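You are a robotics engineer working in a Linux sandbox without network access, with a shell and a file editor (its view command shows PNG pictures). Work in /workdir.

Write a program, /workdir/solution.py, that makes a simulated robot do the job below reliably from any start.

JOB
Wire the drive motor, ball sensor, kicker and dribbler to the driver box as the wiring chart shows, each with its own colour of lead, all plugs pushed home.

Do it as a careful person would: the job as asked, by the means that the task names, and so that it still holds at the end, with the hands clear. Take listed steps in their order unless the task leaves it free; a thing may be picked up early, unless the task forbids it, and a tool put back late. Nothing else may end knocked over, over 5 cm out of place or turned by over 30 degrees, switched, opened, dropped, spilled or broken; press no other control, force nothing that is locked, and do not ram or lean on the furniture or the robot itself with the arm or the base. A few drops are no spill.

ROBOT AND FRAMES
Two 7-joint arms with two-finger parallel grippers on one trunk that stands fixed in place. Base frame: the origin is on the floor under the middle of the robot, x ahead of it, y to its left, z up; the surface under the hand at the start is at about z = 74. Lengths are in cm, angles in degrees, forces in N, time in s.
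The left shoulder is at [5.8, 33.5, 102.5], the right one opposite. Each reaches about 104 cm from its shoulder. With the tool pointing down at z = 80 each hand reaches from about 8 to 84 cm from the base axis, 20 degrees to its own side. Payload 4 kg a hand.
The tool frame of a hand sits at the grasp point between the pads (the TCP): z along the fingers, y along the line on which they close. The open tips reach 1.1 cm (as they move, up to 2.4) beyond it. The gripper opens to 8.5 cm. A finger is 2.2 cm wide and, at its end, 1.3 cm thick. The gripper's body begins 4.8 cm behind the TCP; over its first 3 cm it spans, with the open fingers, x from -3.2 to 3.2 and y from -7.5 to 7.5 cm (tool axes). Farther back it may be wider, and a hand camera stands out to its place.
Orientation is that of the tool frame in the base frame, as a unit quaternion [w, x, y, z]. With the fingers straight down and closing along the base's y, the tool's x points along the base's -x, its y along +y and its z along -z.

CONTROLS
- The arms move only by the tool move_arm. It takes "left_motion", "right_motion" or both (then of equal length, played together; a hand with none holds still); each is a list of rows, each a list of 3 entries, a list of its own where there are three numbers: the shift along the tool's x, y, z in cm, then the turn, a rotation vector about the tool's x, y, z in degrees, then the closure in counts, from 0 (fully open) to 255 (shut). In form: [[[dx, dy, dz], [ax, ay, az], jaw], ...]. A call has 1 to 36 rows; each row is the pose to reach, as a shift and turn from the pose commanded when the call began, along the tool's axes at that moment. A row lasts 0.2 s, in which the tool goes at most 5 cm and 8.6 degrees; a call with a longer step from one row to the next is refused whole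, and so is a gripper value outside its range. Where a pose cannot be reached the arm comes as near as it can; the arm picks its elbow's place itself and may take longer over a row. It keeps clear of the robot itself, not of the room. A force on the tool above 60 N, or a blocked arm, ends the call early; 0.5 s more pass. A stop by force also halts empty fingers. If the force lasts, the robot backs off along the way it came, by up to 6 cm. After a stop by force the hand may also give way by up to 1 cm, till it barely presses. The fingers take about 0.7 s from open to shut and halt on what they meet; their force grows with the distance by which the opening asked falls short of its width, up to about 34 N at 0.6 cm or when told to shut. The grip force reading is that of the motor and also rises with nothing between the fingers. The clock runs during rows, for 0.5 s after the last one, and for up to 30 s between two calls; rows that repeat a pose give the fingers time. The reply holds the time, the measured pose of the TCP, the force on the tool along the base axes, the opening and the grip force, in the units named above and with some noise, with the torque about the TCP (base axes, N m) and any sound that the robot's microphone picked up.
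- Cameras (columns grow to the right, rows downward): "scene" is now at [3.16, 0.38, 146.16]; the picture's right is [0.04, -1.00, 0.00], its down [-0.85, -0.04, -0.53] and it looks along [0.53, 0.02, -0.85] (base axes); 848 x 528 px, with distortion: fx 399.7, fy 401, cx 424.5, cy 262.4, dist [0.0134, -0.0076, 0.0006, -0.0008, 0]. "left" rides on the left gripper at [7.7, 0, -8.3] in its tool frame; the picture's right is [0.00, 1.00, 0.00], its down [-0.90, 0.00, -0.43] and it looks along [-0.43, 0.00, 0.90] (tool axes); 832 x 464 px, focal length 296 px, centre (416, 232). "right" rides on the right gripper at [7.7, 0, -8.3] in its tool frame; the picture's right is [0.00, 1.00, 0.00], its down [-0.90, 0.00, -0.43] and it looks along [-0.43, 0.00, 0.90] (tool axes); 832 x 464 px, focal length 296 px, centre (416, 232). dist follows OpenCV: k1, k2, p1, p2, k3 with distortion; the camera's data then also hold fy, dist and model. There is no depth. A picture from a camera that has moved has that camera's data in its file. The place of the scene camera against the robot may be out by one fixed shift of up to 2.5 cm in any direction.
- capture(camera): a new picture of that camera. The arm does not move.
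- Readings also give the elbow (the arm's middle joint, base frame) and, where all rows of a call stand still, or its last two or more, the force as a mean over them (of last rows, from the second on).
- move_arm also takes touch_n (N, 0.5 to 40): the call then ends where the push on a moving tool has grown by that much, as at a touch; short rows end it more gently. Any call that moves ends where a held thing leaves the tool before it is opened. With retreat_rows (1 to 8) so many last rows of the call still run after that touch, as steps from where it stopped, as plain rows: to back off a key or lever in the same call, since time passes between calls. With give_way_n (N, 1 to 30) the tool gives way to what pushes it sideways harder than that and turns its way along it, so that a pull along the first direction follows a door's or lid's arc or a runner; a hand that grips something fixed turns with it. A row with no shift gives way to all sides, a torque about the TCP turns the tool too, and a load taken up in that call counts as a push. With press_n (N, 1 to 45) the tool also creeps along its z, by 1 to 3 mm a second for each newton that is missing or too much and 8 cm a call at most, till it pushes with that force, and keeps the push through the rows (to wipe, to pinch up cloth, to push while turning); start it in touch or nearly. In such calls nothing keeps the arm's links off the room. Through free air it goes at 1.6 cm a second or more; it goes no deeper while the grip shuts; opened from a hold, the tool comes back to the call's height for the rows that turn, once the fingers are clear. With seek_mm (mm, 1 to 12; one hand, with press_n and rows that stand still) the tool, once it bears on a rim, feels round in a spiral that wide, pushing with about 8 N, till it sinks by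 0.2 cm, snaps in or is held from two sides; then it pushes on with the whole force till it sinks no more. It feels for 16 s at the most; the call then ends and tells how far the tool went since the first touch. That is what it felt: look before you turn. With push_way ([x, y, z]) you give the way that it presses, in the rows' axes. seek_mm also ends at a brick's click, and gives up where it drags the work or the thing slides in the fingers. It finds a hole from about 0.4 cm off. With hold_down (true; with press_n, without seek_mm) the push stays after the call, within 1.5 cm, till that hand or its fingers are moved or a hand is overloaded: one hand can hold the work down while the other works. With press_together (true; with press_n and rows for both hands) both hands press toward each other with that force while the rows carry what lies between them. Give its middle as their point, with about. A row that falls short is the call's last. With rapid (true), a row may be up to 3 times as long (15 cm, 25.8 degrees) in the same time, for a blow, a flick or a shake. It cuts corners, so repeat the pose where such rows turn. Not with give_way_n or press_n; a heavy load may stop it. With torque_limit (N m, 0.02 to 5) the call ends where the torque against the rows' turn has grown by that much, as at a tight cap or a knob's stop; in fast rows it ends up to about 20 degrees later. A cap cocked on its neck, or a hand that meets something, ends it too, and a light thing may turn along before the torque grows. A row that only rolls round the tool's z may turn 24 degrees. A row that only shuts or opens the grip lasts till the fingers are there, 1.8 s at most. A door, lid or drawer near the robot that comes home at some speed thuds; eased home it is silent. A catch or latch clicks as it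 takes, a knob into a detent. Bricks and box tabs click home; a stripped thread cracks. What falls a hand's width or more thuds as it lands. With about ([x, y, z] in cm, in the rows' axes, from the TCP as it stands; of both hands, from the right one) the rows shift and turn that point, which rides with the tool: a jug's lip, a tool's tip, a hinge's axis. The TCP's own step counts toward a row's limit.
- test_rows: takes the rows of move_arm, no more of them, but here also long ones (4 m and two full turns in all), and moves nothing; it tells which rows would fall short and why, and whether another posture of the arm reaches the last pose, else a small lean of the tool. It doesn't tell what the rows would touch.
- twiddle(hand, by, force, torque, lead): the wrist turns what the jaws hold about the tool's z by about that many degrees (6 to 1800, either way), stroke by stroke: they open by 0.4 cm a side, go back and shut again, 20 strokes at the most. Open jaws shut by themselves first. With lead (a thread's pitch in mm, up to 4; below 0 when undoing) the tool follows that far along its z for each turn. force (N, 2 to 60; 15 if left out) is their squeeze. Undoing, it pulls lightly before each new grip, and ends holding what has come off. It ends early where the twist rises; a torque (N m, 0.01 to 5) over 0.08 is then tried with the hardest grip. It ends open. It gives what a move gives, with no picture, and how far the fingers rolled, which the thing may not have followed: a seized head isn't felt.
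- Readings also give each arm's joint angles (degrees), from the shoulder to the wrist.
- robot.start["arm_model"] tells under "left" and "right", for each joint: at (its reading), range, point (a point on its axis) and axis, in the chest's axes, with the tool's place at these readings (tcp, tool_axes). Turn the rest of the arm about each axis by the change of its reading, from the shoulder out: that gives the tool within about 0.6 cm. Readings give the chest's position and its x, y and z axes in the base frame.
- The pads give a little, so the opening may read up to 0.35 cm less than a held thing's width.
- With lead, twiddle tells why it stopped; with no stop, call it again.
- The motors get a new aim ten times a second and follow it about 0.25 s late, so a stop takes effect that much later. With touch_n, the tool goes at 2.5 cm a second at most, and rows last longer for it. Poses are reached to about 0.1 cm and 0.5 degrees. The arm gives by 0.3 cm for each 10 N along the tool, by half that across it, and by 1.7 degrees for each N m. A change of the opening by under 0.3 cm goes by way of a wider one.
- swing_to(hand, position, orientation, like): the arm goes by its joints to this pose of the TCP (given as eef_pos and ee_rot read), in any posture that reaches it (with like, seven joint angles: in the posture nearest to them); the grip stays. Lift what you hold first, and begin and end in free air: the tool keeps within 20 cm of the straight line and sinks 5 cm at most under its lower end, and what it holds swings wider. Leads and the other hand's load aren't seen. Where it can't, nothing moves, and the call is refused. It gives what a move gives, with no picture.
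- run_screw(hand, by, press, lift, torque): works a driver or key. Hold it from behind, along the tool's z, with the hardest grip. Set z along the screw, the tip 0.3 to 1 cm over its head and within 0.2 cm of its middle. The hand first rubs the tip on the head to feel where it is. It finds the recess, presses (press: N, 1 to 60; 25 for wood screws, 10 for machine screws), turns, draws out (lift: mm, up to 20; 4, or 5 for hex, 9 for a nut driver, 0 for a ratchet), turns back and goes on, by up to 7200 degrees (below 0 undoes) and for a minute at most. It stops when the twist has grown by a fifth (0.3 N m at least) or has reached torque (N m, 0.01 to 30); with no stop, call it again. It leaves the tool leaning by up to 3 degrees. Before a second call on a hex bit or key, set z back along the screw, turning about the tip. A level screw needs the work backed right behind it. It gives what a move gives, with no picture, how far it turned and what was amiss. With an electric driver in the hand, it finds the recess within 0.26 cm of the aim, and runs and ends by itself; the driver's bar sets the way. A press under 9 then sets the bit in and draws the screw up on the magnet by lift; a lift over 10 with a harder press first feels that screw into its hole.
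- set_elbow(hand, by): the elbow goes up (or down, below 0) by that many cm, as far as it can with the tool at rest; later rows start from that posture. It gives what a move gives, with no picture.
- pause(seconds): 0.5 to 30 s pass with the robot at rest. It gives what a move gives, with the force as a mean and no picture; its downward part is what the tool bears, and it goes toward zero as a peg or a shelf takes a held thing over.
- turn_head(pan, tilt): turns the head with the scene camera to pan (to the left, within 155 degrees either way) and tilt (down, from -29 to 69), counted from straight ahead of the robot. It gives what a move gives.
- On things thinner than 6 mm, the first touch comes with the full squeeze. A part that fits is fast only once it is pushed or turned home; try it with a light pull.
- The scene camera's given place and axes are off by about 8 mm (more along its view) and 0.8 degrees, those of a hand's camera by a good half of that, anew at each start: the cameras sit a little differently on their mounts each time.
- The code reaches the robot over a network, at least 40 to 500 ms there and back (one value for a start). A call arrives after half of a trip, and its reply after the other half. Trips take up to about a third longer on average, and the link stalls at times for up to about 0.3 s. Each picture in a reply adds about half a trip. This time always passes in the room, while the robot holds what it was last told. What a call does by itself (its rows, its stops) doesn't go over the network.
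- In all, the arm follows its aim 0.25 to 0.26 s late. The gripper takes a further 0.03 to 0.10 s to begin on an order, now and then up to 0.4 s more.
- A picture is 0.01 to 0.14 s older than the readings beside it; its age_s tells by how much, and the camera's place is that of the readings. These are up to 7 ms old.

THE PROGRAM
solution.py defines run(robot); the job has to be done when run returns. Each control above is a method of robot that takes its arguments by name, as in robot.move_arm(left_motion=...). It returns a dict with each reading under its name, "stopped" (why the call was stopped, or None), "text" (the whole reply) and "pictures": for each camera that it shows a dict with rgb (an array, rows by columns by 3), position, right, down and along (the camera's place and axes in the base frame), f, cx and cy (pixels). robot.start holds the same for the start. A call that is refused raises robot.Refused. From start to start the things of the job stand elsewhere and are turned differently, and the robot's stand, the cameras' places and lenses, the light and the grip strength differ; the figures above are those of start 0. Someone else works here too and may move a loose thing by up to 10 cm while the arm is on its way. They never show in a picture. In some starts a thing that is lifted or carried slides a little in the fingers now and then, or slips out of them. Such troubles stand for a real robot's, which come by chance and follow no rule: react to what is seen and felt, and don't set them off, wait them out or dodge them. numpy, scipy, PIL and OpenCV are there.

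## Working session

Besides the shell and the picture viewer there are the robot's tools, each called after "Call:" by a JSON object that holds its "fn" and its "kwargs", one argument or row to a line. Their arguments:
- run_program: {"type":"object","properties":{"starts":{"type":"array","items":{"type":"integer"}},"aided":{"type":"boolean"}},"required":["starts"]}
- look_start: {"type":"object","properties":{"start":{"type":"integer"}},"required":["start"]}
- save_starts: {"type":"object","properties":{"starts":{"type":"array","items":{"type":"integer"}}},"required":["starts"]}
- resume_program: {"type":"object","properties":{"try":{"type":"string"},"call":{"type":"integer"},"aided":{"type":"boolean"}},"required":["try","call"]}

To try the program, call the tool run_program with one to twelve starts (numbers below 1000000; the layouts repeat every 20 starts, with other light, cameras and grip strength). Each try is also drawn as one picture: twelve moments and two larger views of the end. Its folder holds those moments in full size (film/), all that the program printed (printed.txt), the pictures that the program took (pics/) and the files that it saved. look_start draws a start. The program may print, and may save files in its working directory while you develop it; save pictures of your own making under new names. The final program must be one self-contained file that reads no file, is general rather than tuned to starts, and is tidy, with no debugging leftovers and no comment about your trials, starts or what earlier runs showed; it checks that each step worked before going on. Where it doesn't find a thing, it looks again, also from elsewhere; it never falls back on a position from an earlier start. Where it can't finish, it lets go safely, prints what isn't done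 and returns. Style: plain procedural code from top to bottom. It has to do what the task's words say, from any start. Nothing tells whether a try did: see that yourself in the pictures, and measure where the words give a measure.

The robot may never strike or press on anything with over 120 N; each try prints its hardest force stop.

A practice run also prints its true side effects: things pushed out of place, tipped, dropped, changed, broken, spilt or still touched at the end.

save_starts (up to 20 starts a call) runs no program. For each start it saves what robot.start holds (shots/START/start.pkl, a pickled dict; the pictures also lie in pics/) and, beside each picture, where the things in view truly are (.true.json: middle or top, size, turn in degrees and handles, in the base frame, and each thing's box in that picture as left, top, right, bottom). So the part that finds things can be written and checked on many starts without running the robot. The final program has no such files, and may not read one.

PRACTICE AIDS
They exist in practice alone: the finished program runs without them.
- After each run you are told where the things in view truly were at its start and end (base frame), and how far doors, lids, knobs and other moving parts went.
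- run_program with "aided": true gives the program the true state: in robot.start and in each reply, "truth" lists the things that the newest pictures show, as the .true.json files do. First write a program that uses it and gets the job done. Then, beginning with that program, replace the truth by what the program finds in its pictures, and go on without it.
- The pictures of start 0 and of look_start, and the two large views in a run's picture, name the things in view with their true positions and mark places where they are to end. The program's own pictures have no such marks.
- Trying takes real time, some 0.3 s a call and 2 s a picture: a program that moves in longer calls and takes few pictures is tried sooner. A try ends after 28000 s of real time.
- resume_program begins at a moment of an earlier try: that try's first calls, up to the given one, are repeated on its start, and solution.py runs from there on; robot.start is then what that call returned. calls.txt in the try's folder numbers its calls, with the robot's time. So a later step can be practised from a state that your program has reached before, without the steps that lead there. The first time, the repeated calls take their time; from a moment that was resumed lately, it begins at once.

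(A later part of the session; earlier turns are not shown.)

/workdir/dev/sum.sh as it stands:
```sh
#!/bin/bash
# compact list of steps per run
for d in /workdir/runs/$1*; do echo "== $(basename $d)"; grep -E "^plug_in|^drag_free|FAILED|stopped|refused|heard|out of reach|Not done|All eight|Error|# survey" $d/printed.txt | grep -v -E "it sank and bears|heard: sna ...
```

```bash
cd /workdir; cat dev/p2_see.py; cat dev/p3_plugs.py
```

```text
# ---------------------------------------------------------------- pictures

def look(job, hand):
    view = make_view(hand, job.robot.capture(camera=hand.name)['pictures'][hand.name])
    tcp, axes = tool_pose(job, hand)
    view.from_tcp, view.tool_axes = view.picture['position'] - to_base(hand, tcp), hand.frame @ axes
    return view


def make_view(hand, picture):
    rgb = picture['rgb'].astype(np.float32)
    pixels = rgb[::4, ::4].reshape(-1, 3)
    level = pixels.mean(1)
    grey = (level > np.median(level)) & (np.ptp(pixels, axis=1) < 0.3 * level)
    if grey.sum() > 100:
        rgb /= np.median(pixels[grey] / level[grey, None], axis=0)
    view = SimpleNamespace(picture=picture, rgb=rgb, grey=rgb.mean(2), f=picture['f'],
                           middle=np.array([picture['cx'], picture['cy']]) - 0.5)
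    view.place, view.axes = camera_pose(hand, picture)
    hue = cv2.cvtColor(rgb, cv2.COLOR_RGB2HSV)[..., 0]
    saturation = np.ptp(rgb, axis=2) / (rgb.max(2) + 10)
    view.masks = {colour: (np.abs(wrapped(hue - HUE[colour])) < 18)
                  & (saturation > LEAST_SATURATION[colour]) for colour in HUE}
    view.masks['yellow'] &= hue > 41.5 - 10 * (saturation - 0.38)       # the wood is browner
    view.leads = np.any(list(view.masks.values()), axis=0)
    view.dark = (view.grey < 0.45 * np.percentile(view.grey, 75)) & ~view.leads
    view.tints = {colour: rgb @ np.cos(np.radians(HUE[colour] - np.float32([0, 120, 240])))
                  for colour in HUE}
    return view


def camera_pose(hand, picture):
    """Place and axes of a hand's camera, put right by what is known of its mount."""
    axes = np.array([picture['right'], picture['down'], picture['along']], float).T
    place = picture['position'] - hand.camera_offset + axes @ hand.mount[:3]
    return to_rig(hand, place), hand.frame.T @ axes @ turned('XYZ', hand.mount[3:])


def project(view, points):
    local = (points - view.place) @ view.axes
    return view.middle + view.f * local[..., :2] / np.maximum(local[..., 2:], 0.1)


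def in_picture(view, pixels, margin=0):
    limit = np.array(view.grey.shape[::-1]) - 1 - margin
    return np.all((pixels >= margin) & (pixels <= limit), axis=-1)


def sample(image, pixels):
    return ndimage.map_coordinates(image, [pixels[..., 1], pixels[..., 0]], float, order=1)


def plane_points(middle, across, down, half_width, half_height, pitch):
    u = np.arange(-round(half_width / pitch), round(half_width / pitch) + 1) * pitch
    v = np.arange(-round(half_height / pitch), round(half_height / pitch) + 1) * pitch
    return middle + u[None, :, None] * across + v[:, None, None] * down


# ---------------------------------------------------------------- finding the rig

def find_socket(view, guess, across, reach):
    """The pixel of the middle of the socket's dark disc near this place, or None."""
    grid = plane_points(guess, across, Z, reach + 1.1, reach + 1.1, 0.05)
    radius = np.linalg.norm(plane_points(np.zeros(3), X, Y, 1.1, 1.1, 0.05), axis=2)
    disc = np.where(radius > SOCKET_RADIUS, 1.0, 0.3 * (np.abs(radius - 0.3) < 0.08))
    patch = sample(view.grey, project(view, grid))
    match = cv2.matchTemplate(patch.astype(np.float32), disc.astype(np.float32),
                              cv2.TM_CCOEFF_NORMED)
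    _, likeness, _, (column, row) = cv2.minMaxLoc(match)
    middle = grid[row + len(disc) // 2, column + len(disc) // 2]
    if likeness < 0.75 or not in_picture(view, project(view, middle), 15):
        return None
    spokes = ring(0, 1, 48)[:, 1:]
    terms = np.c_[spokes, np.ones(len(spokes))]
    rays = (spokes @ [across, Z])[:, None] * np.linspace(0.5, 1.0, 26)[:, None]
    for _ in range(3):
        shade = sample(view.grey, project(view, middle + rays))
        dark, light = np.median(shade[:, :4]), np.median(shade[:, -3:])
        if light - dark < 8:
            return None
        rim = 1.01 - 0.02 * np.clip((shade - dark) / (light - dark), 0, 1).sum(1)
        circle = np.linalg.lstsq(terms, rim, rcond=None)[0]
        middle = middle + circle[:2] @ [across, Z]
    is_round = np.std(rim - terms @ circle) < 0.04 and abs(circle[2] - SOCKET_RADIUS) < 0.1
    return project(view, middle) if is_round else None


def find_sockets(view, reach, origin=np.zeros(3), yaw=0.0):
    """Each socket that shows within reach of its expected place, with its pixel."""
    pixels = [find_socket(view, origin + turned('Z', yaw) @ socket, heading(yaw + 90), reach)
              for socket in SOCKETS]
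    return [(socket, pixel) for socket, pixel in zip(SOCKETS, pixels) if pixel is not None]


def find_rig(view):
    """Origin and yaw, in the view's frame, at which the row of sockets shows, or None."""
    shade = np.log(view.grey + 10)
    spots = np.clip(ndimage.gaussian_filter(shade, 6) - ndimage.gaussian_filter(shade, 2), 0, 0.25)
    places = plane_points(np.array([58.0, 0, SOCKETS[0, 2]]), Y, X, 25, 18, 0.3)
    guesses = []
    for yaw in np.arange(-25, 25.1, 0.6):
        score = sum(sample(spots, project(view, places + offset))
                    for offset in SOCKETS[:, 1:2] * heading(yaw + 90))
        for _ in range(2):
            row, column = np.unravel_index(score.argmax(), score.shape)
            guesses.append((score[row, column], yaw, places[row, column] * [1, 1, 0]))
            score[max(row - 4, 0):row + 5, max(column - 4, 0):column + 5] = 0
    for _, yaw, origin in sorted(guesses, key=lambda guess: -guess[0])[:20]:
        view.sockets = find_sockets(view, 1.4, origin, yaw)
        if len(view.sockets) >= 6:
            return origin, yaw
    return None


def fit_mount(hand, views):
    """Fit the camera's mount and the rig's frame to the sockets seen; gives the miss in pixels."""
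    def misses(values):
        hand.mount, hand.origin, hand.frame = values[:6], values[6:9], turned('Z', values[9])
        for view in views:
            view.place, view.axes = camera_pose(hand, view.picture)
        return np.concatenate([project(view, socket) - pixel
                               for view in views for socket, pixel in view.sockets]
                              + [0.2 * values[:6], [0.3 * (values[8] - TABLE_Z)]])

    start = np.r_[hand.mount, hand.origin, yaw_of(hand.frame[:, 0])]
    fitted = least_squares(misses, start, loss='soft_l1', f_scale=0.3).x
    return float(np.median(np.abs(misses(fitted))))


def calibrate(job, hand):
    """Find the rig, and show its sockets to a hand's camera from several sides; gives the views."""
    mirror = np.array([1, hand.side, 1])
    for far_place, far_lean in (([37, 6, 28], 28), ([32, 12, 32], 24), ([41, -2, 26], 32)):
        take_over(job, hand, flipped=True)
        rise(job, hand, 24)
        hand.origin, hand.frame, hand.mount = TABLE_Z * Z, np.eye(3), np.zeros(6)
        travel(job, hand, far_place * mirror, (0, far_lean, 0), settle=1)
        views = [look(job, hand)]
        found = find_rig(views[0])
        if not found:
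            continue
        hand.origin, hand.frame = to_base(hand, found[0]), turned('Z', found[1])
        if fit_mount(hand, views) > 0.5:
            continue
        for place, yaw, lean in (([-14, 12, 22], -18, 18), ([-9, 20, 14], 15, 18),
                                 ([-9, 14, 16], 0, 0), ([-10, 8, 12], -38, 18),
                                 ([-10, 8, 12], 38, 18), ([-9, 2, 11], 0, 33)):
            travel(job, hand, place * mirror, (yaw * hand.side, lean, 0), settle=1)
            views.append(look(job, hand))
            views[-1].sockets = find_sockets(views[-1], 1.2)
            fit_mount(hand, views)
        for view in views:
            view.sockets = find_sockets(view, 0.3)
        if min(len(view.sockets) for view in views) >= 3:
            terms = np.vstack([np.c_[np.eye(3), view.tool_axes] for view in views])
            seen = np.concatenate([view.from_tcp for view in views])
            hand.camera_offset = np.linalg.lstsq(terms, seen, rcond=None)[0][:3]
            miss = fit_mount(hand, views)
            print(f'{hand.name} camera set on the sockets to {miss:.2f} px')
            note('mount', hand.mount, hand.origin, yaw_of(hand.frame[:, 0]), hand.camera_offset, [len(v.sockets) for v in views])
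            if miss < 0.25:
                return views
    raise Unfinished(f'the {hand.name} camera does not show the sockets well enough')


# ---------------------------------------------------------------- reading the chart

def inked_span(ink, axis):
    profile = ndimage.uniform_filter1d(ink.max(axis), 3)
    return np.flatnonzero(profile > 0.45 * profile.max())


def lettering(ink, last_letter=False):
    """A line of print cut out tightly and brought to one size, ready to be compared."""
    ink = np.clip(ink - np.percentile(ink, 30), 0, None)
    columns = inked_span(ink, 0)
    if len(columns) < 3:
        return np.zeros(64 * 16)
    if last_letter:
        columns = columns[np.diff(columns).argmax() + 1:]
    cut = ink[:, columns[0]:columns[-1] + 1]
    rows = inked_span(cut, 1)
    cut = cut[rows[0]:rows[-1] + 1]
    cut = ndimage.gaussian_filter(cv2.resize(cut, (64, 16), interpolation=cv2.INTER_AREA), 0.8)
    cut = cut.ravel() - cut.mean()
    return cut / (np.linalg.norm(cut) + 1e-9)


def socket_label(views, socket):
    """What is printed over a socket, from the view that shows it largest."""
    half_width, height, half_height = (1.0, 1.7, 0.8) if socket in PORTS else (4.0, 1.5, 0.6)
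    grid = plane_points(SOCKETS[socket] + height * Z, -Y, -Z, half_width, half_height, 0.04)

    def size(view):
        corners = project(view, grid[[0, 0, -1, -1], [0, -1, -1, 0]])
        clear = in_picture(view, corners).all() and corners[:, 1].max() < FINGER_ROW + 10
        return clear * cv2.contourArea(corners.astype(np.float32))

    view = max(views, key=size)
    return lettering(-sample(view.grey, project(view, grid)))


def chart_field(view, fields, pixel, port):
    """The white print in the chart's dark field at this pixel, or None."""
    number = fields[int(pixel[1]), int(pixel[0])] if in_picture(view, pixel) else 0
    if not number:
        return None
    hull = cv2.convexHull(np.argwhere(fields == number)[:, ::-1].astype(np.int32))[:, 0]
    slant = hull @ np.array([[1, -1, -1, 1], [2, 2, -2, -2]])       # the picture is upside down
    corners = hull[slant.argmax(0)].astype(np.float32)
    area = cv2.contourArea(corners)
    if area < 300 or area < 0.85 * cv2.contourArea(hull) or hull[:, 1].max() > FINGER_ROW + 25:
        return None
    warp = cv2.getPerspectiveTransform(corners, np.float32([[0, 0], [240, 0], [240, 64], [0, 64]]))
    return lettering(cv2.warpPerspective(view.grey, warp, (240, 64))[8:-8, 7:-7], port)


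def chart_rows(view):
    """For each colour of line on the chart, the print at its left and at its right end."""
    rows = {}
    for colour in HUE:
        blobs, _ = ndimage.label(view.masks[colour])
        for number, box in enumerate(ndimage.find_objects(blobs), 1):
            if box[1].stop - box[1].start < 40 or colour in rows:
                continue
            pixels = np.argwhere(blobs == number)[:, ::-1].astype(float)
            middle = pixels.mean(0)
            along = np.linalg.svd(pixels - middle, full_matrices=False)[2][0]
            along *= np.sign(along[0])
            run = (pixels - middle) @ along
            paper = np.percentile(sample(view.grey, pixels + [0, 0.12 * np.ptp(run)]), 80)
            fields, _ = ndimage.label(ndimage.binary_opening(ndimage.binary_fill_holes(
                (view.grey < 0.5 * paper) & ~view.leads), np.ones((5, 5))))
            name = chart_field(view, fields, middle + along * (run.max() + 6), False)
            port = chart_field(view, fields, middle + along * (run.min() - 6), True)
            if name is not None and port is not None:
                rows[colour] = name, port
    return rows


def best_match(likeness):
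    """Which label each print is, or None unless one way to pair them is clearly the best."""
    orders = np.array(list(permutations(range(len(likeness)))))
    scores = likeness[np.arange(len(likeness)), orders].sum(1)
    second, best = np.sort(scores)[-2:]
    note('likeness', likeness, best - second)
    return orders[scores.argmax()] if best - second > 0.3 and best > 0.5 * len(likeness) else None


def read_chart(job, views):
    """The sockets of each colour's lead, left one first, by the words on chart and boxes."""
    labels = np.array([socket_label(views, socket) for socket in range(len(SOCKETS))])
    prints = {colour: [] for colour in HUE}
    for hand in sorted(job.hands, key=lambda hand: hand.parked):
        take_over(job, hand)
        rise(job, hand, 26)
        for place, lean in (([-3, 0, 28], 52), ([-1, -2, 31], 46), ([-4, 3, 25], 58)):
            travel(job, hand, np.array(place) * [1, hand.side, 1], (0, lean, 0), settle=1)
            for colour, row in chart_rows(look(job, hand)).items():
                prints[colour].append(row)
            if not all(prints.values()):
                continue
            likeness = np.array([np.mean(rows, axis=0) for rows in prints.values()]) @ labels.T
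            devices, ports = best_match(likeness[:, 0, DEVICES]), best_match(likeness[:, 1, PORTS])
            if devices is not None and ports is not None:
                break
        travel(job, hand, [-16, 0, 28], (0, 10, 0))
        if all(prints.values()) and devices is not None and ports is not None:
            return {colour: sorted((DEVICES[device], PORTS[port]))
                    for colour, device, port in zip(prints, devices, ports)}
    raise Unfinished('the wiring chart could not be read')


# ---------------------------------------------------------------- measuring a plug

def outside(hull, pixels):
    return (pixels @ hull.equations[:, :2].T + hull.equations[:, 2]).max(1)


def outline(view, plug):
    """Points of the plug, in its frame, that make up its coloured outline, with their normals."""
    parts = plug_parts(plug.colour)
    hulls = [ConvexHull(project(view, on_plug(plug, part))) for part in parts]
    points, normals = [], []
    for part, hull, count in zip(parts, hulls, (56, 24)):
        corners = np.r_[hull.vertices, hull.vertices[0]]
        sides = np.diff(hull.points[corners], axis=0)
        run = np.r_[0, np.cumsum(np.linalg.norm(sides, axis=1))]
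        along = np.linspace(0, run[-1], count, endpoint=False)
        rim = np.array([np.interp(along, run, values) for values in part[corners].T]).T
        side = sides[np.searchsorted(run, along, 'right') - 1]
        pixels = project(view, on_plug(plug, rim))
        free = np.all([outside(other, pixels) > 1 for other in hulls if other is not hull], axis=0)
        points.append(rim[free])
        normals.append((side[:, ::-1] * [1, -1] / np.linalg.norm(side, axis=1)[:, None])[free])
    return np.vstack(points), np.vstack(normals)


def find_edges(view, colour, pixels, normals, reach):
    """Where the colour ends along each normal, and whether it does so within reach."""
    steps = np.arange(-reach - 1.5, reach + 1.6, 0.5)
    inside = sample(view.masks[colour], pixels[:, None] + steps[:, None] * normals[:, None])
    best = (np.cumsum(inside - 0.5, axis=1) - 0.1 * np.abs(steps)).argmax(1)
    edges = pixels + steps[best, None] * normals
    steps_across = np.arange(-2.0, 2.6, 0.5)
    tint = sample(view.tints[colour], edges[:, None] + steps_across[:, None] * normals[:, None])
    inner, outer = tint[:, :2].mean(1), tint[:, -1]
    share = np.clip((tint - outer[:, None]) / np.maximum(inner - outer, 1)[:, None], 0, 1)
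    edges += (0.5 * share.sum(1) - 1.95)[:, None] * normals
    covered = sample(view.leads & ~view.masks[colour], edges + 2.5 * normals) > 0.5
    return edges, (best > 1) & (best < len(steps) - 3) & ~covered & in_picture(view, edges, 3)


def fit_plug(views, guess, doubt, reaches):
    """Move a plug from a guess till its outline lies on its colour's edges in all views.

    doubt is how far the guess may be out, along and about the plug's axes; reaches are the
    lengths within which edges are sought, round by round.
    """
    def placed(values):
        return new_plug(guess.colour, on_plug(guess, values[:3]),
                        guess.axes @ turned('XYZ', values[3:6]))

    def misses(values):
        plug = placed(values)
        return np.concatenate([((project(view, on_plug(plug, points)) - edges) * normals).sum(1)
                               for view, points, normals, edges in seen]) + values[6]

    def costs(values):
        return np.r_[weights * misses(values), values / np.r_[doubt, 0.4]]

    values = np.zeros(7)
    for reach in reaches:
        plug, seen, count = placed(values), [], 0
        for view in views:
            points, normals = outline(view, plug)
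            scale = view.f / np.linalg.norm(plug.centre - view.place)
            pixels = project(view, on_plug(plug, points))
            edges, found = find_edges(view, plug.colour, pixels, normals, reach * scale)
            seen.append((view, points[found], normals[found], edges[found]))
            count += np.sum(found | (sample(~view.dark, pixels - 2 * normals) > 0.5))
        for _ in range(2):
            weights = 0.7 / np.hypot(1, misses(values) / max(0.3 * reach * scale, 0.7))
            values = least_squares(costs, values, method='lm', max_nfev=30).x
    plug = placed(values)
    plug.quality = (np.abs(misses(values)) < max(0.07 * scale, 0.7)).sum() / max(count, 40)
    return plug


def seated(views, colour, socket):
    """The plug that stands in this socket, fully or not, or None."""
    plug = fit_plug(views, seated_plug(colour, socket), (0.6, 0.05, 0.03, 12, 1.5, 1.5),
                    (0.9, 0.4, 0.2, 0.12))
    off_line = np.linalg.norm((plug.centre - SOCKETS[socket])[1:])
    return plug if plug.quality > 0.4 and off_line < 0.25 and plug.centre[0] > -2.7 else None


def stands_out(plug):
    return -PLUG_HALF[0] - plug.centre[0]


# ---------------------------------------------------------------- mapping the leads

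def mark_leads(view):
    """For each colour, the pixels along its middle and how deep every pixel lies inside it."""
    view.spines, view.depths = {}, {}
    for colour, mask in view.masks.items():
        blobs, _ = ndimage.label(mask, np.ones((3, 3)))
        mask = mask & (np.bincount(blobs.ravel()) > 10)[blobs]
        inner, outer = (cv2.distanceTransform(side.astype(np.uint8), cv2.DIST_L2, 0)
                        for side in (mask, ~mask))
        depth = ndimage.gaussian_filter(np.where(mask, inner, 1 - np.minimum(outer, 50)), 0.8)
        bend = ndimage.laplace(depth)
        near = mask & (bend < -0.3)
        steps = -np.array(np.gradient(depth))[::-1, near].T / bend[near, None]
        view.spines[colour] = (np.argwhere(near)[:, ::-1] + steps)[np.abs(steps).max(1) < 0.6]
        view.depths[colour] = np.where(view.leads | view.dark, np.maximum(depth, 0.3), depth)
    return view


def depth_inside(view, colour, points):
    """How far inside this colour the points show; next to nothing where they are hidden."""
    distance = (points - view.place) @ view.axes[:, 2]
    return sample(view.depths[colour], project(view, points)) * distance / view.f


def lead_balls(views, colour):
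    """Centre and radius of balls strung along a lead, each at the height that suits all views."""
    heights = np.r_[CABLE_RADIUS, np.arange(0.3, 9.0, 0.08)]
    balls = []
    for view in views:
        pixels = view.spines[colour]
        rays = np.c_[(pixels - view.middle) / view.f, np.ones(len(pixels))] @ view.axes.T
        rays = rays[rays[:, 2] < -0.3]
        points = view.place + ((heights - view.place[2]) / rays[:, 2:])[..., None] * rays[:, None]
        radii = depth_inside(view, colour, points)
        misses = sum(np.clip(radii + 0.1 - depth_inside(other, colour, points), 0, 0.8)
                     for other in views if other is not view)
        best = np.arange(len(points)), (misses + 0.012 * heights).argmin(1)
        balls.append(np.c_[points[best], radii[best]])
    balls = np.vstack(balls)
    return balls[balls[:, 0] < 0.3]


def within(plug, points, half):
    return np.all(np.abs((points[..., :3] - plug.centre) @ plug.axes) < half, axis=-1)


def likeliest_plug(views, colour, centres, known):
    """The plug, at one of these centres and pointing any way, that the views bear out best."""
    solid = [(x, y, 0) for x in (-1, -0.5, 0, 0.5, 1) for y in (-0.35, 0.35)]
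    solid += [(x, 0, 0) for x in (-1.7, -2.0, -2.3, -2.6, -3.0)]
    around = [(x, side * y, 0) for side in (-1, 1) for x, y in
              ((-2.1, 0.8), (-1, 1.1), (0, 1.1), (1, 1.1), (1.8, 0.4), (2.1, 0.05))]
    turns = turned('Z', np.arange(0, 360, 15)[:, None])
    points = centres[:, None, None] + np.array(solid + around) @ turns.transpose(0, 2, 1)
    filled = np.clip([depth_inside(view, colour, points) / 0.15 for view in views], -1, 1)
    for plug in known:
        filled[:, within(plug, points, (2.2, 0.8, 2.0))] = -1
    scores = (filled[..., :len(solid)].mean((0, 3)) - 0.6 * filled[..., len(solid):].min(0).mean(2))
    place, turn = np.unravel_index(scores.argmax(), scores.shape)
    return fit_plug(views, new_plug(colour, centres[place], turns[turn]), (0.5, 0.5, 0.4, 10, 10, 12),
                    (0.6, 0.35, 0.2, 0.15))


def loose_plugs(views, colour, balls, known):
    """The plugs of a lead, sought where it is thick, other than those known already."""
    steps = 0.5 * np.array(list(product((-1, 0, 1), (-1, 0, 1), [0])))
    centres = (balls[balls[:, 3] > 0.45, None, :3] + steps).reshape(-1, 3)
    centres[:, 2] = np.maximum(centres[:, 2], PLUG_HALF[2])
    centres = np.unique(np.round(centres / 0.35), axis=0) * 0.35
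    plugs = list(known)
    while len(plugs) < 2:
        for plug in plugs:
            centres = centres[~within(plug, centres, (2.5, 1.1, 1.3))]
        if not len(centres):
            break
        plugs.append(likeliest_plug(views, colour, centres, plugs))
    return plugs[len(known):]


def plug_balls(plug):
    corner = PLUG_HALF - PLUG_ROUNDING
    centres = list(product(np.linspace(-corner[0], corner[0], 6), *np.outer(corner[1:], (-1, 1))))
    centres += [(x, 0, 0) for x in (-2.0, -1.6, 1.6, PLUG_HALF[0] + PIN[plug.colour] - 0.3)]
    return np.c_[on_plug(plug, np.array(centres)), np.full(len(centres), PLUG_ROUNDING)]


def cable_balls(balls, plugs):
    """A lead's balls without those of its plugs, tidied to the cable's known thickness."""
    for plug in plugs:
        if plug.quality > CLEARLY_SEEN:
            balls = balls[~within(plug, balls, (2.0, 0.85, 1.2))]
    balls = balls.copy()
    balls[balls[:, 3] < 0.4, 3] = CABLE_RADIUS
    balls[balls[:, 2] < 0.45, 2] = CABLE_RADIUS
    return balls


def map_table(views, wiring):
    """The plug in each socket, the loose plugs and the cables, as these views show them."""
    scene = SimpleNamespace(views=views, seats={}, loose=[], cables={})
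    for colour, sockets in wiring.items():
        balls = lead_balls(views, colour)
        seats = {socket: plug for socket in sockets if (plug := seated(views, colour, socket))}
        loose = loose_plugs(views, colour, balls, seats.values())
        scene.seats.update(seats)
        scene.loose += loose
        scene.cables[colour] = cable_balls(balls, [*seats.values(), *loose])
    return scene


def cable_path(plug, balls):
    """Points along the cable, a good centimetre apart, from a plug onwards."""
    path, way = [on_plug(plug, RELIEF_END * X)], -plug.axes[:, 0]
    while len(balls) and len(path) < 36:
        offsets = balls[:, :3] - path[-1]
        distance = np.linalg.norm(offsets, axis=1) + 1e-9
        cost = distance + 5 * (1 - offsets @ way / distance) + 9 * (distance < 1)
        if cost.min() > 3.6:
            break
        close = np.linalg.norm(offsets - offsets[cost.argmin()], axis=1) < 0.5
        way = unit(offsets[close].mean(0))
        path.append(balls[close, :3].mean(0))


def obstacles(scene, but_plug=None, but_cable=None):
    """The balls of all leads, but for one plug and for the cable of a colour along some points."""
    balls = [plug_balls(plug) for plug in [*scene.seats.values(), *scene.loose]
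             if plug is not but_plug and plug.quality > CLEARLY_SEEN]
    for colour, cable in scene.cables.items():
        if but_cable and colour == but_cable[0] and len(cable):
            cable = cable[distance_to_path(cable[:, :3], but_cable[1]) > 0.6]
        balls.append(cable)
    return np.vstack(balls)


def distance_to_path(points, path):
    fine = np.linspace(path[:-1], path[1:], 5).reshape(-1, 3) if len(path) > 1 else path
    return KDTree(fine * [1, 1, 0.6]).query(points * [1, 1, 0.6])[0]
```

```bash
cd /workdir; dev/sum.sh 013; cat /tmp/t10.py; nproc
```

```text
== 013_start0
 refused 36 swing_to it found no way there; nothing moved @134 blue right 6 @200 blue right 2 @257 green right 7 @331 green right 4 @391 red left 0 @473 red left 3 @531 DRAG yellow left STOP262:t @586 yellow left 5 FAILED @680 yellow left 1 @745 yellow left 5 @808 All eight plugs are home. 
== 013_start1
 62 right out of reach, approached as far as the arm can: row 5 (row 5: joint 6 at its end (1 is at the shoulder); short by 3.5 cm and 3.0 degrees) @131 yellow right 5 FAILED 104 right out of reach, approached as far as the arm can: row 5 (row 5: joint 6 at its end (1 is at the shoulder); short by 3.4 cm and 3.0 degrees) @231 yellow right 5 FAILED 146 right out of reach, approached as far as the arm can: row 4 (row 4: joint 5, 6 at its end (1 is at the shoulder); short by 1.1 cm and 1.0 degrees) @330 yellow right 5 FAILED 188 right out of reach, approached as far as the arm can: row 5 (row 5: joint 6 at its end (1 is at the shoulder); short by 3.4 cm and 3.0 degrees) @429 blue right 6 218 right out of reach, approached as far as the arm can: row 5 (row 5: joint 6 at its end (1 is at the shoulder); short by 3.5 cm and 3.0 degrees) @498 blue right 2 STOP236:t 244 right out of reach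, approached as far as the arm can: row 4 (row 4: joint 6 at its end (1 is at the shoulder); short by 1.5 cm and 1.0 degrees) @556 yellow right 5 FAILED 286 right out of reach, approached as far as the arm can: row 5 (row 5: joint 6 at its end (1 is at the shoulder); short by 3.3 cm and 3.0 degrees) @644 yellow right 5 FAILED 329 right out of reach, approached as far as the arm can: row 5 (row 5: joint 6 at its end (1 is at the shoulder); short by 3.2 cm and 3.0 degrees) @746 green right 7 361 right out of reach, approached as far as the arm can: row 5 (row 5: joint 6 at its end (1 is at the shoulder); short by 3.3 cm and 3.0 degrees) @822 yellow right 5 FAILED 403 right out of reach, approached as far as the arm can: row 4 (row 4: joint 6 at its end (1 is at the shoulder); short by 1.5 cm and 1.0 degrees) @922 DRAG yellow right 423 right out of reach, approached as far as the arm can: row 5 (row 5: joint 6 at its end (1 is at the shoulder); short by 3.6 cm and 3.0 degrees) @972 DRAG yellow right STOP436:t 446 right out of reach, approached as far as the arm can: row 5 (row 5: joint 6 at its end (1 is at the shoulder); short by 3.5 cm and 3.0 degrees) @1022 yellow right 5 FAILED 487 right out of reach, approached as far as the arm can: row 5 (row 5: joint 6 at its end (1 is at the shoulder); short by 3.4 cm and 3.0 degrees) @1114 DRAG yellow right STOP498:t 508 right out of reach, approached as far as the arm can: row 5 (row 5: joint 6 at its end (1 is at the shoulder); short by 3.2 cm and 3.0 degrees) @1163 yellow right 5 547 right out of reach, approached as far as the arm can: row 5 (row 5: joint 6 at its end (1 is at the shoulder); short by 3.3 cm and 3.0 degrees) @1241 yellow right 1 FAILED 586 right out of reach, approached as far as the arm can: row 4 (row 4: joint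 6 at its end (1 is at the shoulder); short by 1.4 cm and 1.0 degrees) @1332 yellow right 1 619 right out of reach, approached as far as the arm can: row 3 (row 3: joint 4 at its end (1 is at the shoulder); short by 0.0 cm and 0.0 degrees) FAILED 629 right out of reach, approached as far as the arm can: row 4 (row 4: joint 6 at its end (1 is at the shoulder); short by 1.7 cm and 1.0 degrees) @1423 yellow right 1 660 right out of reach, approached as far as the arm can: row 3 (row 3: joint 4 at its end (1 is at the shoulder); short by 0.0 cm and 0.0 degrees) FAILED 670 right out of reach, approached as far as the arm can: row 4 (row 4: joint 6 at its end (1 is at the shoulder); short by 1.8 cm and 1.0 degrees) @1505 yellow right 1 FAILED 713 right out of reach, approached as far as the arm can: row 4 (row 4: joint 6 at its end (1 is at the shoulder); short by 1.8 cm and 2.0 degrees) @1605 yellow right 1 FAILED 756 right out of reach, approached as far as the arm can: row 4 (row 4: joint 6 at its end (1 is at the shoulder); short by 1.4 cm and 1.0 degrees) @1702 green right 4 785 right out of reach, approached as far as the arm can: row 5 (row 5: joint 6 at its end (1 is at the shoulder); short by 3.5 cm and 3.0 degrees) @1769 DRAG yellow right 807 right out of reach, approached as far as the arm can: row 4 (row 4: joint 6 at its end (1 is at the shoulder); short by 1.6 cm and 1.0 degrees) @1821 yellow right 1 FAILED 849 right out of reach, approached as far as the arm can: row 4 (row 4: joint 6 at its end (1 is at the shoulder); short by 1.8 cm and 1.0 degrees) @1911 DRAG yellow right 872 right out of reach, approached as far as the arm can: row 4 (row 4: joint 6 at its end (1 is at the shoulder); short by 1.7 cm and 1.0 degrees) @1961 yellow right 1 FAILED 916 right out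 of reach, approached as far as the arm can: row 4 (row 4: joint 6 at its end (1 is at the shoulder); short by 1.6 cm and 1.0 degrees) @2070 yellow right 1 FAILED 957 right out of reach, approached as far as the arm can: row 4 (row 4: joint 6 at its end (1 is at the shoulder); short by 1.5 cm and 1.0 degrees) @2185 DRAG yellow right STOP969:t 979 right out of reach, approached as far as the arm can: row 4 (row 4: joint 6 at its end (1 is at the shoulder); short by 1.4 cm and 1.0 degrees) @2233 yellow right 1 FAILED 1022 right out of reach, approached as far as the arm can: row 4 (row 4: joint 6 at its end (1 is at the shoulder); short by 1.6 cm and 1.0 degrees) @2321 yellow right 1 STOP1059:t FAILED 1065 right out of reach, approached as far as the arm can: row 4 (row 4: joint 6 at its end (1 is at the shoulder); short by 1.7 cm and 1.0 degrees) @2405 yellow right 1 1096 right out of reach, approached as far as the arm can: row 3 (row 3: joint 4 at its end (1 is at the shoulder); short by 0.0 cm and 0.0 degrees) FAILED 1106 right out of reach, approached as far as the arm can: row 4 (row 4: joint 6 at its end (1 is at the shoulder); short by 1.7 cm and 2.0 degrees) @2503 DRAG yellow right STOP1117:t Not done: too many attempts. 
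== 013_start3
 61 right out of reach, approached as far as the arm can: row 5 (row 5: joint 5, 6 at its end (1 is at the shoulder); short by 2.6 cm and 2.0 degrees) @144 blue right 2 89 right out of reach, approached as far as the arm can: row 5 (row 5: joint 5, 6 at its end (1 is at the shoulder); short by 2.7 cm and 2.0 degrees) @201 blue right 6 116 right out of reach, approached as far as the arm can: row 5 (row 5: joint 6 at its end (1 is at the shoulder); short by 2.3 cm and 2.0 degrees) @257 yellow right 1 FAILED 160 right out of reach, approached as far as the arm can: row 5 (row 5: joint 6 at its end (1 is at the shoulder); short by 2.6 cm and 2.0 degrees) @370 green right 7 STOP177:t STOP180:t FAILED 186 right out of reach, approached as far as the arm can: row 5 (row 5: joint 6 at its end (1 is at the shoulder); short by 2.2 cm and 2.0 degrees) @436 green right 4 216 right out of reach, approached as far as the arm can: row 5 (row 5: joint 6 at its end (1 is at the shoulder); short by 2.2 cm and 2.0 degrees) @504 green right 7 FAILED 228 right out of reach, approached as far as the arm can: row 5 (row 5: joint 6 at its end (1 is at the shoulder); short by 1.8 cm and 2.0 degrees) @534 green right 7 FAILED 240 right out of reach, approached as far as the arm can: row 5 (row 5: joint 6 at its end (1 is at the shoulder); short by 2.4 cm and 2.0 degrees) @561 green right 7 FAILED 252 right out of reach, approached as far as the arm can: row 5 (row 5: joint 5, 6 at its end (1 is at the shoulder); short by 1.8 cm and 2.0 degrees) @590 DRAG red right 276 right out of reach, approached as far as the arm can: row 5 (row 5: joint 6 at its end (1 is at the shoulder); short by 2.7 cm and 2.0 degrees) @647 DRAG green right STOP290:t FAILED 294 heard: pop 297 right out of reach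, approached as far as the arm can: row 5 (row 5: joint 5, 6 at its end (1 is at the shoulder); short by 1.8 cm and 2.0 degrees) @695 DRAG blue right 319 right out of reach, approached as far as the arm can: row 5 (row 5: joint 6 at its end (1 is at the shoulder); short by 2.2 cm and 2.0 degrees) @744 green right 7 347 right out of reach, approached as far as the arm can: row 5 (row 5: joint 6 at its end (1 is at the shoulder); short by 2.3 cm and 2.0 degrees) @804 blue right 6 376 right out of reach, approached as far as the arm can: row 5 (row 5: joint 6 at its end (1 is at the shoulder); short by 2.2 cm and 2.0 degrees) @863 DRAG yellow right 396 right out of reach, approached as far as the arm can: row 5 (row 5: joint 6 at its end (1 is at the shoulder); short by 3.2 cm and 3.0 degrees) @911 yellow right 1 FAILED 436 right out of reach, approached as far as the arm can: row 5 (row 5: joint 5, 6 at its end (1 is at the shoulder); short by 2.6 cm and 2.0 degrees) @1022 red right 0 461 right out of reach, approached as far as the arm can: row 4 (row 4: joint 4 at its end (1 is at the shoulder); short by 0.8 cm and 0.0 degrees) 463 right out of reach, approached as far as the arm can: row 2 (row 2: joint 4 at its end (1 is at the shoulder); short by 2.3 cm and 0.0 degrees) 467 right out of reach, approached as far as the arm can: row 5 (row 5: joint 6 at its end (1 is at the shoulder); short by 2.6 cm and 2.0 degrees) @1090 yellow right 1 FAILED 511 right out of reach, approached as far as the arm can: row 5 (row 5: joint 5, 6 at its end (1 is at the shoulder); short by 2.6 cm and 2.0 degrees) @1202 yellow right 1 538 right out of reach, approached as far as the arm can: row 5 (row 5: joint 5, 6 at its end (1 is at the shoulder); short by 2.7 cm and 2.0 degrees) @1260 blue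 right 2 559 right out of reach, approached as far as the arm can: row 5 (row 5: joint 6 at its end (1 is at the shoulder); short by 2.6 cm and 2.0 degrees) @1312 DRAG yellow right 580 right out of reach, approached as far as the arm can: row 5 (row 5: joint 5, 6 at its end (1 is at the shoulder); short by 2.7 cm and 2.0 degrees) @1357 yellow right 5 619 right out of reach, approached as far as the arm can: row 5 (row 5: joint 6 at its end (1 is at the shoulder); short by 2.3 cm and 2.0 degrees) @1436 DRAG red right 641 right out of reach, approached as far as the arm can: row 5 (row 5: joint 5, 6 at its end (1 is at the shoulder); short by 2.7 cm and 2.0 degrees) @1487 red right 3 670 right out of reach, approached as far as the arm can: row 5 (row 5: joint 6 at its end (1 is at the shoulder); short by 2.6 cm and 2.0 degrees) @1546 All eight plugs are home. 
== 013_start5
 62 right out of reach, approached as far as the arm can: row 5 (row 5: joint 6 at its end (1 is at the shoulder); short by 3.4 cm and 3.0 degrees) @129 green right 7 94 right out of reach, approached as far as the arm can: row 5 (row 5: joint 6 at its end (1 is at the shoulder); short by 3.5 cm and 3.0 degrees) @199 DRAG yellow right STOP105:t 118 right out of reach, approached as far as the arm can: row 5 (row 5: joint 6 at its end (1 is at the shoulder); short by 3.6 cm and 3.0 degrees) @255 green right 4 FAILED 130 right out of reach, approached as far as the arm can: row 5 (row 5: joint 6 at its end (1 is at the shoulder); short by 3.6 cm and 3.0 degrees) @285 yellow right 5 159 right out of reach, approached as far as the arm can: row 5 (row 5: joint 6 at its end (1 is at the shoulder); short by 3.7 cm and 3.0 degrees) @352 DRAG blue left STOP181:t 191 left out of reach, approached as far as the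 arm can: row 1 @431 blue left 6 225 left out of reach, approached as far as the arm can: row 1 @509 blue left 2 259 left out of reach, approached as far as the arm can: row 1 @586 yellow left 1 FAILED 307 left out of reach, approached as far as the arm can: row 1 @706 green right 4 344 right out of reach, approached as far as the arm can: row 5 (row 5: joint 6 at its end (1 is at the shoulder); short by 3.3 cm and 3.0 degrees) @780 DRAG red right 351 right out of reach, approached as far as the arm can: row 1 361 right out of reach, approached as far as the arm can: row 6 (row 6: joint 5, 7 at its end (1 is at the shoulder); short by 2.6 cm and 1.0 degrees) FAILED 370 right out of reach, approached as far as the arm can: row 3 (row 3: joint 6 at its end (1 is at the shoulder); short by 1.4 cm and 1.0 degrees) @837 DRAG yellow right FAILED 387 right out of reach, approached as far as the arm can: row 5 (row 5: joint 6 at its end (1 is at the shoulder); short by 3.3 cm and 3.0 degrees) @874 DRAG red left @938 DRAG red left FAILED @974 Not done: no loose plug can be taken. 
== 013_start6
 @129 yellow right 5 @197 yellow right 1 @257 green right 4 @328 DRAG red right 170 right out of reach, approached as far as the arm can: row 8 (row 8: joint 5, 7 at its end (1 is at the shoulder); short by 0.8 cm and 7.0 degrees) FAILED @360 DRAG blue right FAILED @403 red left 0 @481 red right 3 refused 245 swing_to it found no way there; nothing moved refused 248 swing_to it found no way there; nothing moved @583 DRAG blue right @631 DRAG blue left @692 blue left 2 @753 DRAG blue right @814 DRAG green right FAILED @851 DRAG green right FAILED @887 DRAG green right 437 right out of reach, approached as far as the arm can: row 1 @934 DRAG green right @978 DRAG green right 483 right out of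 reach, approached as far as the arm can: row 7 (row 7: joint 6, 7 at its end (1 is at the shoulder); short by 1.8 cm and 7.0 degrees) FAILED @1002 DRAG blue right @1057 blue right 6 FAILED @1105 blue right 6 FAILED @1132 DRAG blue right @1179 green right 7 @1251 DRAG blue right @1306 blue right 6 @1372 All eight plugs are home. 
== 013_start9
 62 right out of reach, approached as far as the arm can: row 1 @157 green right 4 93 right out of reach, approached as far as the arm can: row 1 @235 green right 7 125 right out of reach, approached as far as the arm can: row 1 @311 yellow right 5 156 right out of reach, approached as far as the arm can: row 5 (row 5: joint 6 at its end (1 is at the shoulder); short by 0.6 cm and 1.0 degrees) @381 red left 0 STOP173:t @474 DRAG blue left STOP208:t @548 blue left 2 @622 blue left 6 @697 DRAG red right 296 right out of reach, approached as far as the arm can: row 1 @777 DRAG red right 324 right out of reach, approached as far as the arm can: row 1 327 right out of reach, approached as far as the arm can: row 1 (row 1: joint 5, 7 at its end (1 is at the shoulder); short by 1.1 cm and 1.0 degrees) 334 right out of reach, approached as far as the arm can: row 1 (row 1: joint 5, 7 at its end (1 is at the shoulder); short by 1.9 cm and 1.0 degrees) FAILED @843 DRAG red right 351 right out of reach, approached as far as the arm can: row 1 360 right out of reach, approached as far as the arm can: row 4 (row 4: joint 5, 7 at its end (1 is at the shoulder); short by 2.8 cm and 1.0 degrees) FAILED 370 right out of reach, approached as far as the arm can: row 1 @905 DRAG red right 394 right out of reach, approached as far as the arm can: row 1 @964 DRAG red right STOP408:t 411 right out of reach, approached as far as the arm can: row 4 (row 4: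 joint 4 at its end (1 is at the shoulder); short by 1.3 cm and 0.0 degrees) 414 right out of reach, approached as far as the arm can: row 3 (row 3: joint 4 at its end (1 is at the shoulder); short by 0.8 cm and 0.0 degrees) 415 right out of reach, approached as far as the arm can: row 2 (row 2: joint 4 at its end (1 is at the shoulder); short by 1.9 cm and 0.0 degrees) 420 right out of reach, approached as far as the arm can: row 1 @1027 DRAG red left 439 left out of reach, approached as far as the arm can: row 7 (row 7: joint 4 at its end (1 is at the shoulder); short by 0.4 cm and 0.0 degrees) FAILED @1090 DRAG red left STOP463:t @1157 red left 3 @1246 DRAG yellow left 516 left out of reach, approached as far as the arm can: row 1 519 left out of reach, approached as far as the arm can: row 2 (row 2: joint 5, 7 at its end (1 is at the shoulder); short by 0.5 cm and 3.0 degrees) 520 left out of reach, approached as far as the arm can: row 3 (row 3: joint 5, 7 at its end (1 is at the shoulder); short by 0.9 cm and 1.0 degrees) FAILED @1285 DRAG yellow left 534 left out of reach, approached as far as the arm can: row 9 (row 9: joint 5, 7 at its end (1 is at the shoulder); short by 1.6 cm and 6.0 degrees) FAILED @1312 DRAG yellow left @1371 yellow left 1 @1439 All eight plugs are home. 
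exec(open('/workdir/dev/off.py').read())
import time
ims=[]
for run,ks in (('011_start0',(39,40,41)),('011_start6',(61,62,63)),('011_start5',(45,46,47))):
    hands,log,pics=calibrated(run)
    views=[mark_leads(make_view(hands[pics[k].cam],pics[k].pic)) for k in ks]
    scene=map_table(views,WIRING); t=time.time()
    for h in hands.values(): h.flipped=True
    job=SimpleNamespace(hands=list(hands.values()),wiring=WIRING,setbacks=[]); extra=[]
    for p in scene.loose:
        path=cable_path(p,scene.cables[p.colour])
        g=plug_grips(scene,p); d=dragging_steps(job,scene,p)
        print('  ',desc(p),np.linalg.norm(np.diff(path,axis=0),axis=1).sum().round(1),len(g),g and (round(g[0].cost,2),round(g[0].room,2)),len(d))
        if d:
            d=min(d,key=lambda s:s.cost); print('      ',d.hand.name,d.flipped,round(d.cost,2),d.grip.place,d.grip.angles,d.grip.room,d.goal); extra+=[(d.grip.point,d.goal),(p.centre,getattr(d.grip,"note_end",p.centre))]
    print(time.time()-t)
    a=plot_scene(scene,extra=extra); ims.append(a)
grid(ims,2)
2
```

```bash
cd /workdir; grep -v "# pic" runs/013_start1/printed.txt | cut -c1-230 | sed -n 1,110p
```

```text
left camera set on the sockets to 0.06 px
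  # mount [-0.03, 0.17, 0.22, 0.32, -0.08, 0.08] [64.0, -5.01, 73.99] -0.04 [-0.12, -0.12, 0.04] [8, 8, 5, 5, 5, 6, 7]
right camera set on the sockets to 0.07 px
  # mount [-0.53, -0.17, 0.52, 0.19, -0.01, 0.15] [64.02, -5.02, 74.04] -0.05 [0.1, 0.09, -0.12] [8, 8, 5, 6, 6, 5, 7]
  # likeness [[0.68, 0.19, 0.25, 0.23], [0.13, 0.78, 0.23, 0.1], [0.05, 0.11, 0.85, -0.11], [0.23, 0.07, -0.13, 0.77]] 0.98
  # likeness [[0.32, 0.94, 0.55, 0.07], [-0.03, -0.12, -0.04, 0.9], [0.89, 0.33, 0.15, 0.04], [0.09, 0.62, 0.9, 0.2]] 0.67
{'red': [0, 3], 'yellow': [1, 5], 'blue': [2, 6], 'green': [4, 7]}
  # 62 right hand out of reach, approached as far as the arm can: row 5 (row 5: joint 6 at its end (1 is at the shoulder); short by 3.5 cm and 3.0 degrees)
  # survey 131.4 {} 
      red [-21.88, 13.32, 0.71] ypr [-64.2, -2.1, 0.7] q 0.98 
      red [-17.21, 15.62, 0.67] ypr [-63.9, -1.8, 0.1] q 0.98 
      yellow [-15.31, -2.47, 0.69] ypr [72.5, -1.3, -0.6] q 1.00 
      yellow [-19.71, 0.51, 0.7] ypr [66.1, -2.3, 3.5] q 0.99 
      blue [-1.91, 13.44, 0.77] ypr [-105.2, -1.1, -0.7] q 0.97 
      blue [-6.91, 14.82, 0.7] ypr [-105.1, -2.2, 4.0] q 0.99 
      green [-24.41, -12.53, 0.75] ypr [94.4, -2.0, 3.9] q 0.87 
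      green [-16.73, -14.2, 0.68] ypr [82.9, -1.1, -1.5] q 1.00
plug_in yellow with the right hand 5 None
  # step True 1.84 [-15.31, -2.47, 0.69] {'place': [-15.49, -3.03, 2.66], 'angles': [72.47, 11.26, 0.0], 'gap': 3.0, 'room': 1.46, 'cost': 0.0, 'end_angles': [0, 10, 0]}
  # close yellow [-15.3, -2.45, 0.72] ypr [72.6, -1.4, 0.0] q 0.99 yellow [-15.29, -2.42, 0.72] ypr [72.7, -1.2, 0.3] q 1.00
  # grip {'place': [-15.47, -2.98, 2.66], 'angles': [72.7, 11.21, 0.0], 'gap': 3.0, 'room': 1.44, 'cost': 0.0, 'end_angles': [0, 10, 0]}
  # down [-0.08, -0.01, -0.04] [0.6, 0.6, -0.1]
  # first 1.57 0.1 [-0.7, 0.4, 1.0]
  # gap 1.42 [-0.2, 0.0, -0.4]
  # hold [-0.27, 0.0, 2.1] 9.2 1.0 was [-0.24, -0.0, 2.01] 10.02
  # stopped 84 stopped in row 3 (right hand): it sank and bears again, or is held from two sides; the commanded pose is now t
  # pushed 0.35 [-1.0, 0.1, 0.6]  it sank and bears again, or is held from two sides; the com
  # hold [-0.29, 0.0, 2.17] 9.18 1.0 was [-0.27, 0.0, 2.1] 9.2
  # pushed 0.29 [-8.0, -8.6, -4.0] None
  # hold [-0.29, -0.0, 2.29] 7.18 0.96 was [-0.29, 0.0, 2.17] 9.18
  # stopped 94 stopped in row 3 (right hand): it sank and bears again, or is held from two sides; the commanded pose is now t
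  # pushed 0.35 [-2.0, -0.1, 1.5]  it sank and bears again, or is held from two sides; the com
  # FAILED
  # 104 right hand out of reach, approached as far as the arm can: row 5 (row 5: joint 6 at its end (1 is at the shoulder); short by 3.4 cm and 3.0 degrees)
  # survey 231.9 {} 
      red [-21.89, 13.3, 0.78] ypr [-64.1, -2.4, 1.7] q 0.97 
      red [-17.22, 15.59, 0.77] ypr [-63.8, -0.8, -0.2] q 0.99 
      yellow [-19.07, 3.39, 0.79] ypr [69.2, -1.5, 3.6] q 1.00 
      yellow [-8.18, -1.48, 0.75] ypr [38.2, -1.8, 1.3] q 0.99 
      blue [-1.94, 13.44, 0.83] ypr [-104.9, -1.0, 0.4] q 0.99 
      blue [-6.94, 14.82, 0.78] ypr [-105.1, -2.6, 3.9] q 1.00 
      green [-23.2, -13.05, 0.81] ypr [75.3, -2.6, 1.5] q 0.66 
      green [-16.73, -14.15, 0.8] ypr [83.9, -2.2, -0.9] q 0.85
plug_in yellow with the right hand 5 None
  # step True 0.99 [-8.18, -1.48, 0.75] {'place': [-8.66, -1.85, 2.66], 'angles': [38.17, 11.78, 0.0], 'gap': 3.0, 'room': 2.28, 'cost': 0.0, 'end_angles': [0, 10, 0]}
  # close yellow [-8.2, -1.47, 0.77] ypr [38.0, -0.8, 0.4] q 0.99 yellow [-8.2, -1.47, 0.77] ypr [38.1, -0.7, 0.7] q 1.00
  # grip {'place': [-8.64, -1.81, 2.65], 'angles': [38.11, 10.72, 0.0], 'gap': 3.0, 'room': 2.28, 'cost': 0.0, 'end_angles': [0, 10, 0]}
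  # down [0.01, 0.04, -0.18] [0.1, -0.3, 0.1]
  # first 1.49 1.1 [0.3, 0.5, 1.9]
  # gap 1.43 [0.2, 0.0, -0.9]
  # hold [-0.24, -0.0, 2.05] 4.42 1.0 was [-0.18, -0.0, 1.84] 10.02
  # stopped 125 stopped in row 3 (right hand): it sank and bears again, or is held from two sides; the commanded pose is now t
  # pushed 0.43 [0.0, -0.9, -0.7]  it sank and bears again, or is held from two sides; the com
  # hold [-0.28, 0.0, 2.11] 2.86 0.98 was [-0.24, -0.0, 2.05] 4.42
  # stopped 131 stopped in row 3 (right hand): it sank and bears again, or is held from two sides; the commanded pose is now t
  # pushed 0.39 [-1.7, 0.9, -0.2]  it sank and bears again, or is held from two sides; the com
  # hold [-0.26, 0.0, 2.15] 2.77 1.0 was [-0.28, 0.0, 2.11] 2.86
  # stopped 136 stopped in row 3 (right hand): it sank and bears again, or is held from two sides; the commanded pose is now t
  # pushed 0.44 [-0.8, 0.4, -1.8]  it sank and bears again, or is held from two sides; the com
  # FAILED
  # 146 right hand out of reach, approached as far as the arm can: row 4 (row 4: joint 5, 6 at its end (1 is at the shoulder); short by 1.1 cm and 1.0 degrees)
  # survey 330.8 {} 
      red [-21.89, 13.3, 0.83] ypr [-64.1, -2.0, 0.5] q 0.99 
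      red [-17.22, 15.58, 0.78] ypr [-63.7, -0.4, -0.2] q 0.99 
      yellow [-7.91, 1.92, 0.72] ypr [45.0, -0.5, 1.2] q 0.99 
      yellow [-19.03, 4.38, 0.76] ypr [60.3, -1.7, 0.1] q 1.00 
      blue [-6.93, 14.81, 0.79] ypr [-105.0, -2.2, -0.8] q 0.99 
      blue [-1.92, 13.44, 0.81] ypr [-104.7, -1.0, 0.4] q 1.00 
      green [-22.61, -13.22, 0.9] ypr [78.5, -0.1, -0.4] q 0.85 
      green [-16.71, -14.14, 0.85] ypr [84.4, -2.8, -2.5] q 0.92
plug_in yellow with the right hand 5 None
  # step True 0.96 [-7.91, 1.92, 0.72] {'place': [-8.3, 1.53, 2.65], 'angles': [45.01, 10.53, 0.0], 'gap': 3.0, 'room': 2.29, 'cost': 0.0, 'end_angles': [0, 10, 0]}
  # close yellow [-7.92, 1.93, 0.76] ypr [45.0, -0.2, -0.3] q 1.00 yellow [-7.94, 1.93, 0.76] ypr [45.3, -0.1, 0.1] q 1.00
  # grip {'place': [-8.32, 1.55, 2.65], 'angles': [45.29, 10.09, 0.0], 'gap': 3.0, 'room': 2.29, 'cost': 0.0, 'end_angles': [0, 10, 0]}
  # down [0.06, -0.0, -0.08] [0.2, 0.1, 0.2]
  # first 1.54 0.2 [-0.6, 0.0, 0.2]
  # gap 1.41 [0.3, -0.5, -0.2]
  # hold [-0.31, -0.0, 2.08] 6.79 1.0 was [-0.18, 0.0, 1.89] 10.23
  # stopped 168 stopped in row 3 (right hand): it sank and bears again, or is held from two sides; the commanded pose is now t
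  # pushed 0.34 [-1.1, -0.7, 0.4]  it sank and bears again, or is held from two sides; the com
  # hold [-0.32, -0.0, 2.18] 4.76 0.96 was [-0.31, -0.0, 2.08] 6.79
  # stopped 173 stopped in row 3 (right hand): it sank and bears again, or is held from two sides; the commanded pose is now t
  # pushed 0.4 [-2.3, 0.5, -0.1]  it sank and bears again, or is held from two sides; the com
  # hold [-0.32, 0.0, 2.18] 4.48 0.98 was [-0.32, -0.0, 2.18] 4.76
  # stopped 178 stopped in row 3 (right hand): it sank and bears again, or is held from two sides; the commanded pose is now t
  # pushed 0.37 [-1.6, -1.8, -0.7]  it sank and bears again, or is held from two sides; the com
  # FAILED
  # 188 right hand out of reach, approached as far as the arm can: row 5 (row 5: joint 6 at its end (1 is at the shoulder); short by 3.4 cm and 3.0 degrees)
  # survey 429.0 {} 
      red [-21.9, 13.32, 0.74] ypr [-63.9, -1.7, 1.1] q 0.98 
      red [-17.22, 15.61, 0.69] ypr [-63.9, -1.1, 0.1] q 0.99 
      yellow [-18.99, 4.35, 0.74] ypr [74.8, -2.1, 2.6] q 0.98 
      yellow [-6.7, -2.76, 0.71] ypr [26.0, -1.2, -1.1] q 0.97 
      blue [-6.93, 14.82, 0.7] ypr [-105.4, -2.6, 3.5] q 0.99 
      blue [-1.91, 13.46, 0.76] ypr [-105.1, -0.5, -1.1] q 0.99 
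      green [-22.82, -13.27, 0.76] ypr [75.3, -2.1, 0.8] q 1.00 
      green [-16.7, -14.15, 0.73] ypr [84.2, -1.3, -2.1] q 0.97
plug_in blue with the right hand 6 None
  # step True 1.04 [-6.93, 14.82, 0.7] {'place': [-6.81, 15.23, 2.6], 'angles': [-105.44, 6.59, 0.0], 'gap': 3.0, 'room': 1.69, 'cost': 0.18, 'end_angles': [0, 4, 0]}
  # close blue [-6.99, 14.87, 0.83] ypr [-104.3, 0.8, 3.9] q 0.88 blue [-7.01, 14.91, 0.83] ypr [-104.9, 0.8, 2.9] q 0.98
  # grip {'place': [-6.94, 15.2, 2.71], 'angles': [-104.88, 3.15, 0.0], 'gap': 3.0, 'room': 1.68, 'cost': 0.18, 'end_angles': [0, 4, 0]}
  # down [0.01, 0.11, -0.02] [0.3, 0.6, 0.3]
  # first 1.58 0.1 [-0.7, -0.8, -0.6]
  # gap 1.38 [-0.3, 1.1, -0.5]
  # hold [-0.43, -0.0, 2.13] -0.96 1.0 was [-0.31, 0.0, 1.88] 3.96
  # stopped 211 stopped in row 3 (right hand): it sank and bears again, or is held from two sides; the commanded pose is now t
  # 211 heard: snap
  # pushed 0.1 [-1.5, -0.7, 0.5]  it sank and bears again, or is held from two sides; the com
  # seat 6 blue [-1.43, -16.99, 4.25] ypr [-0.6, 0.1, 1.6] q 1.00
  # 218 right hand out of reach, approached as far as the arm can: row 5 (row 5: joint 6 at its end (1 is at the shoulder); short by 3.5 cm and 3.0 degrees)
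```

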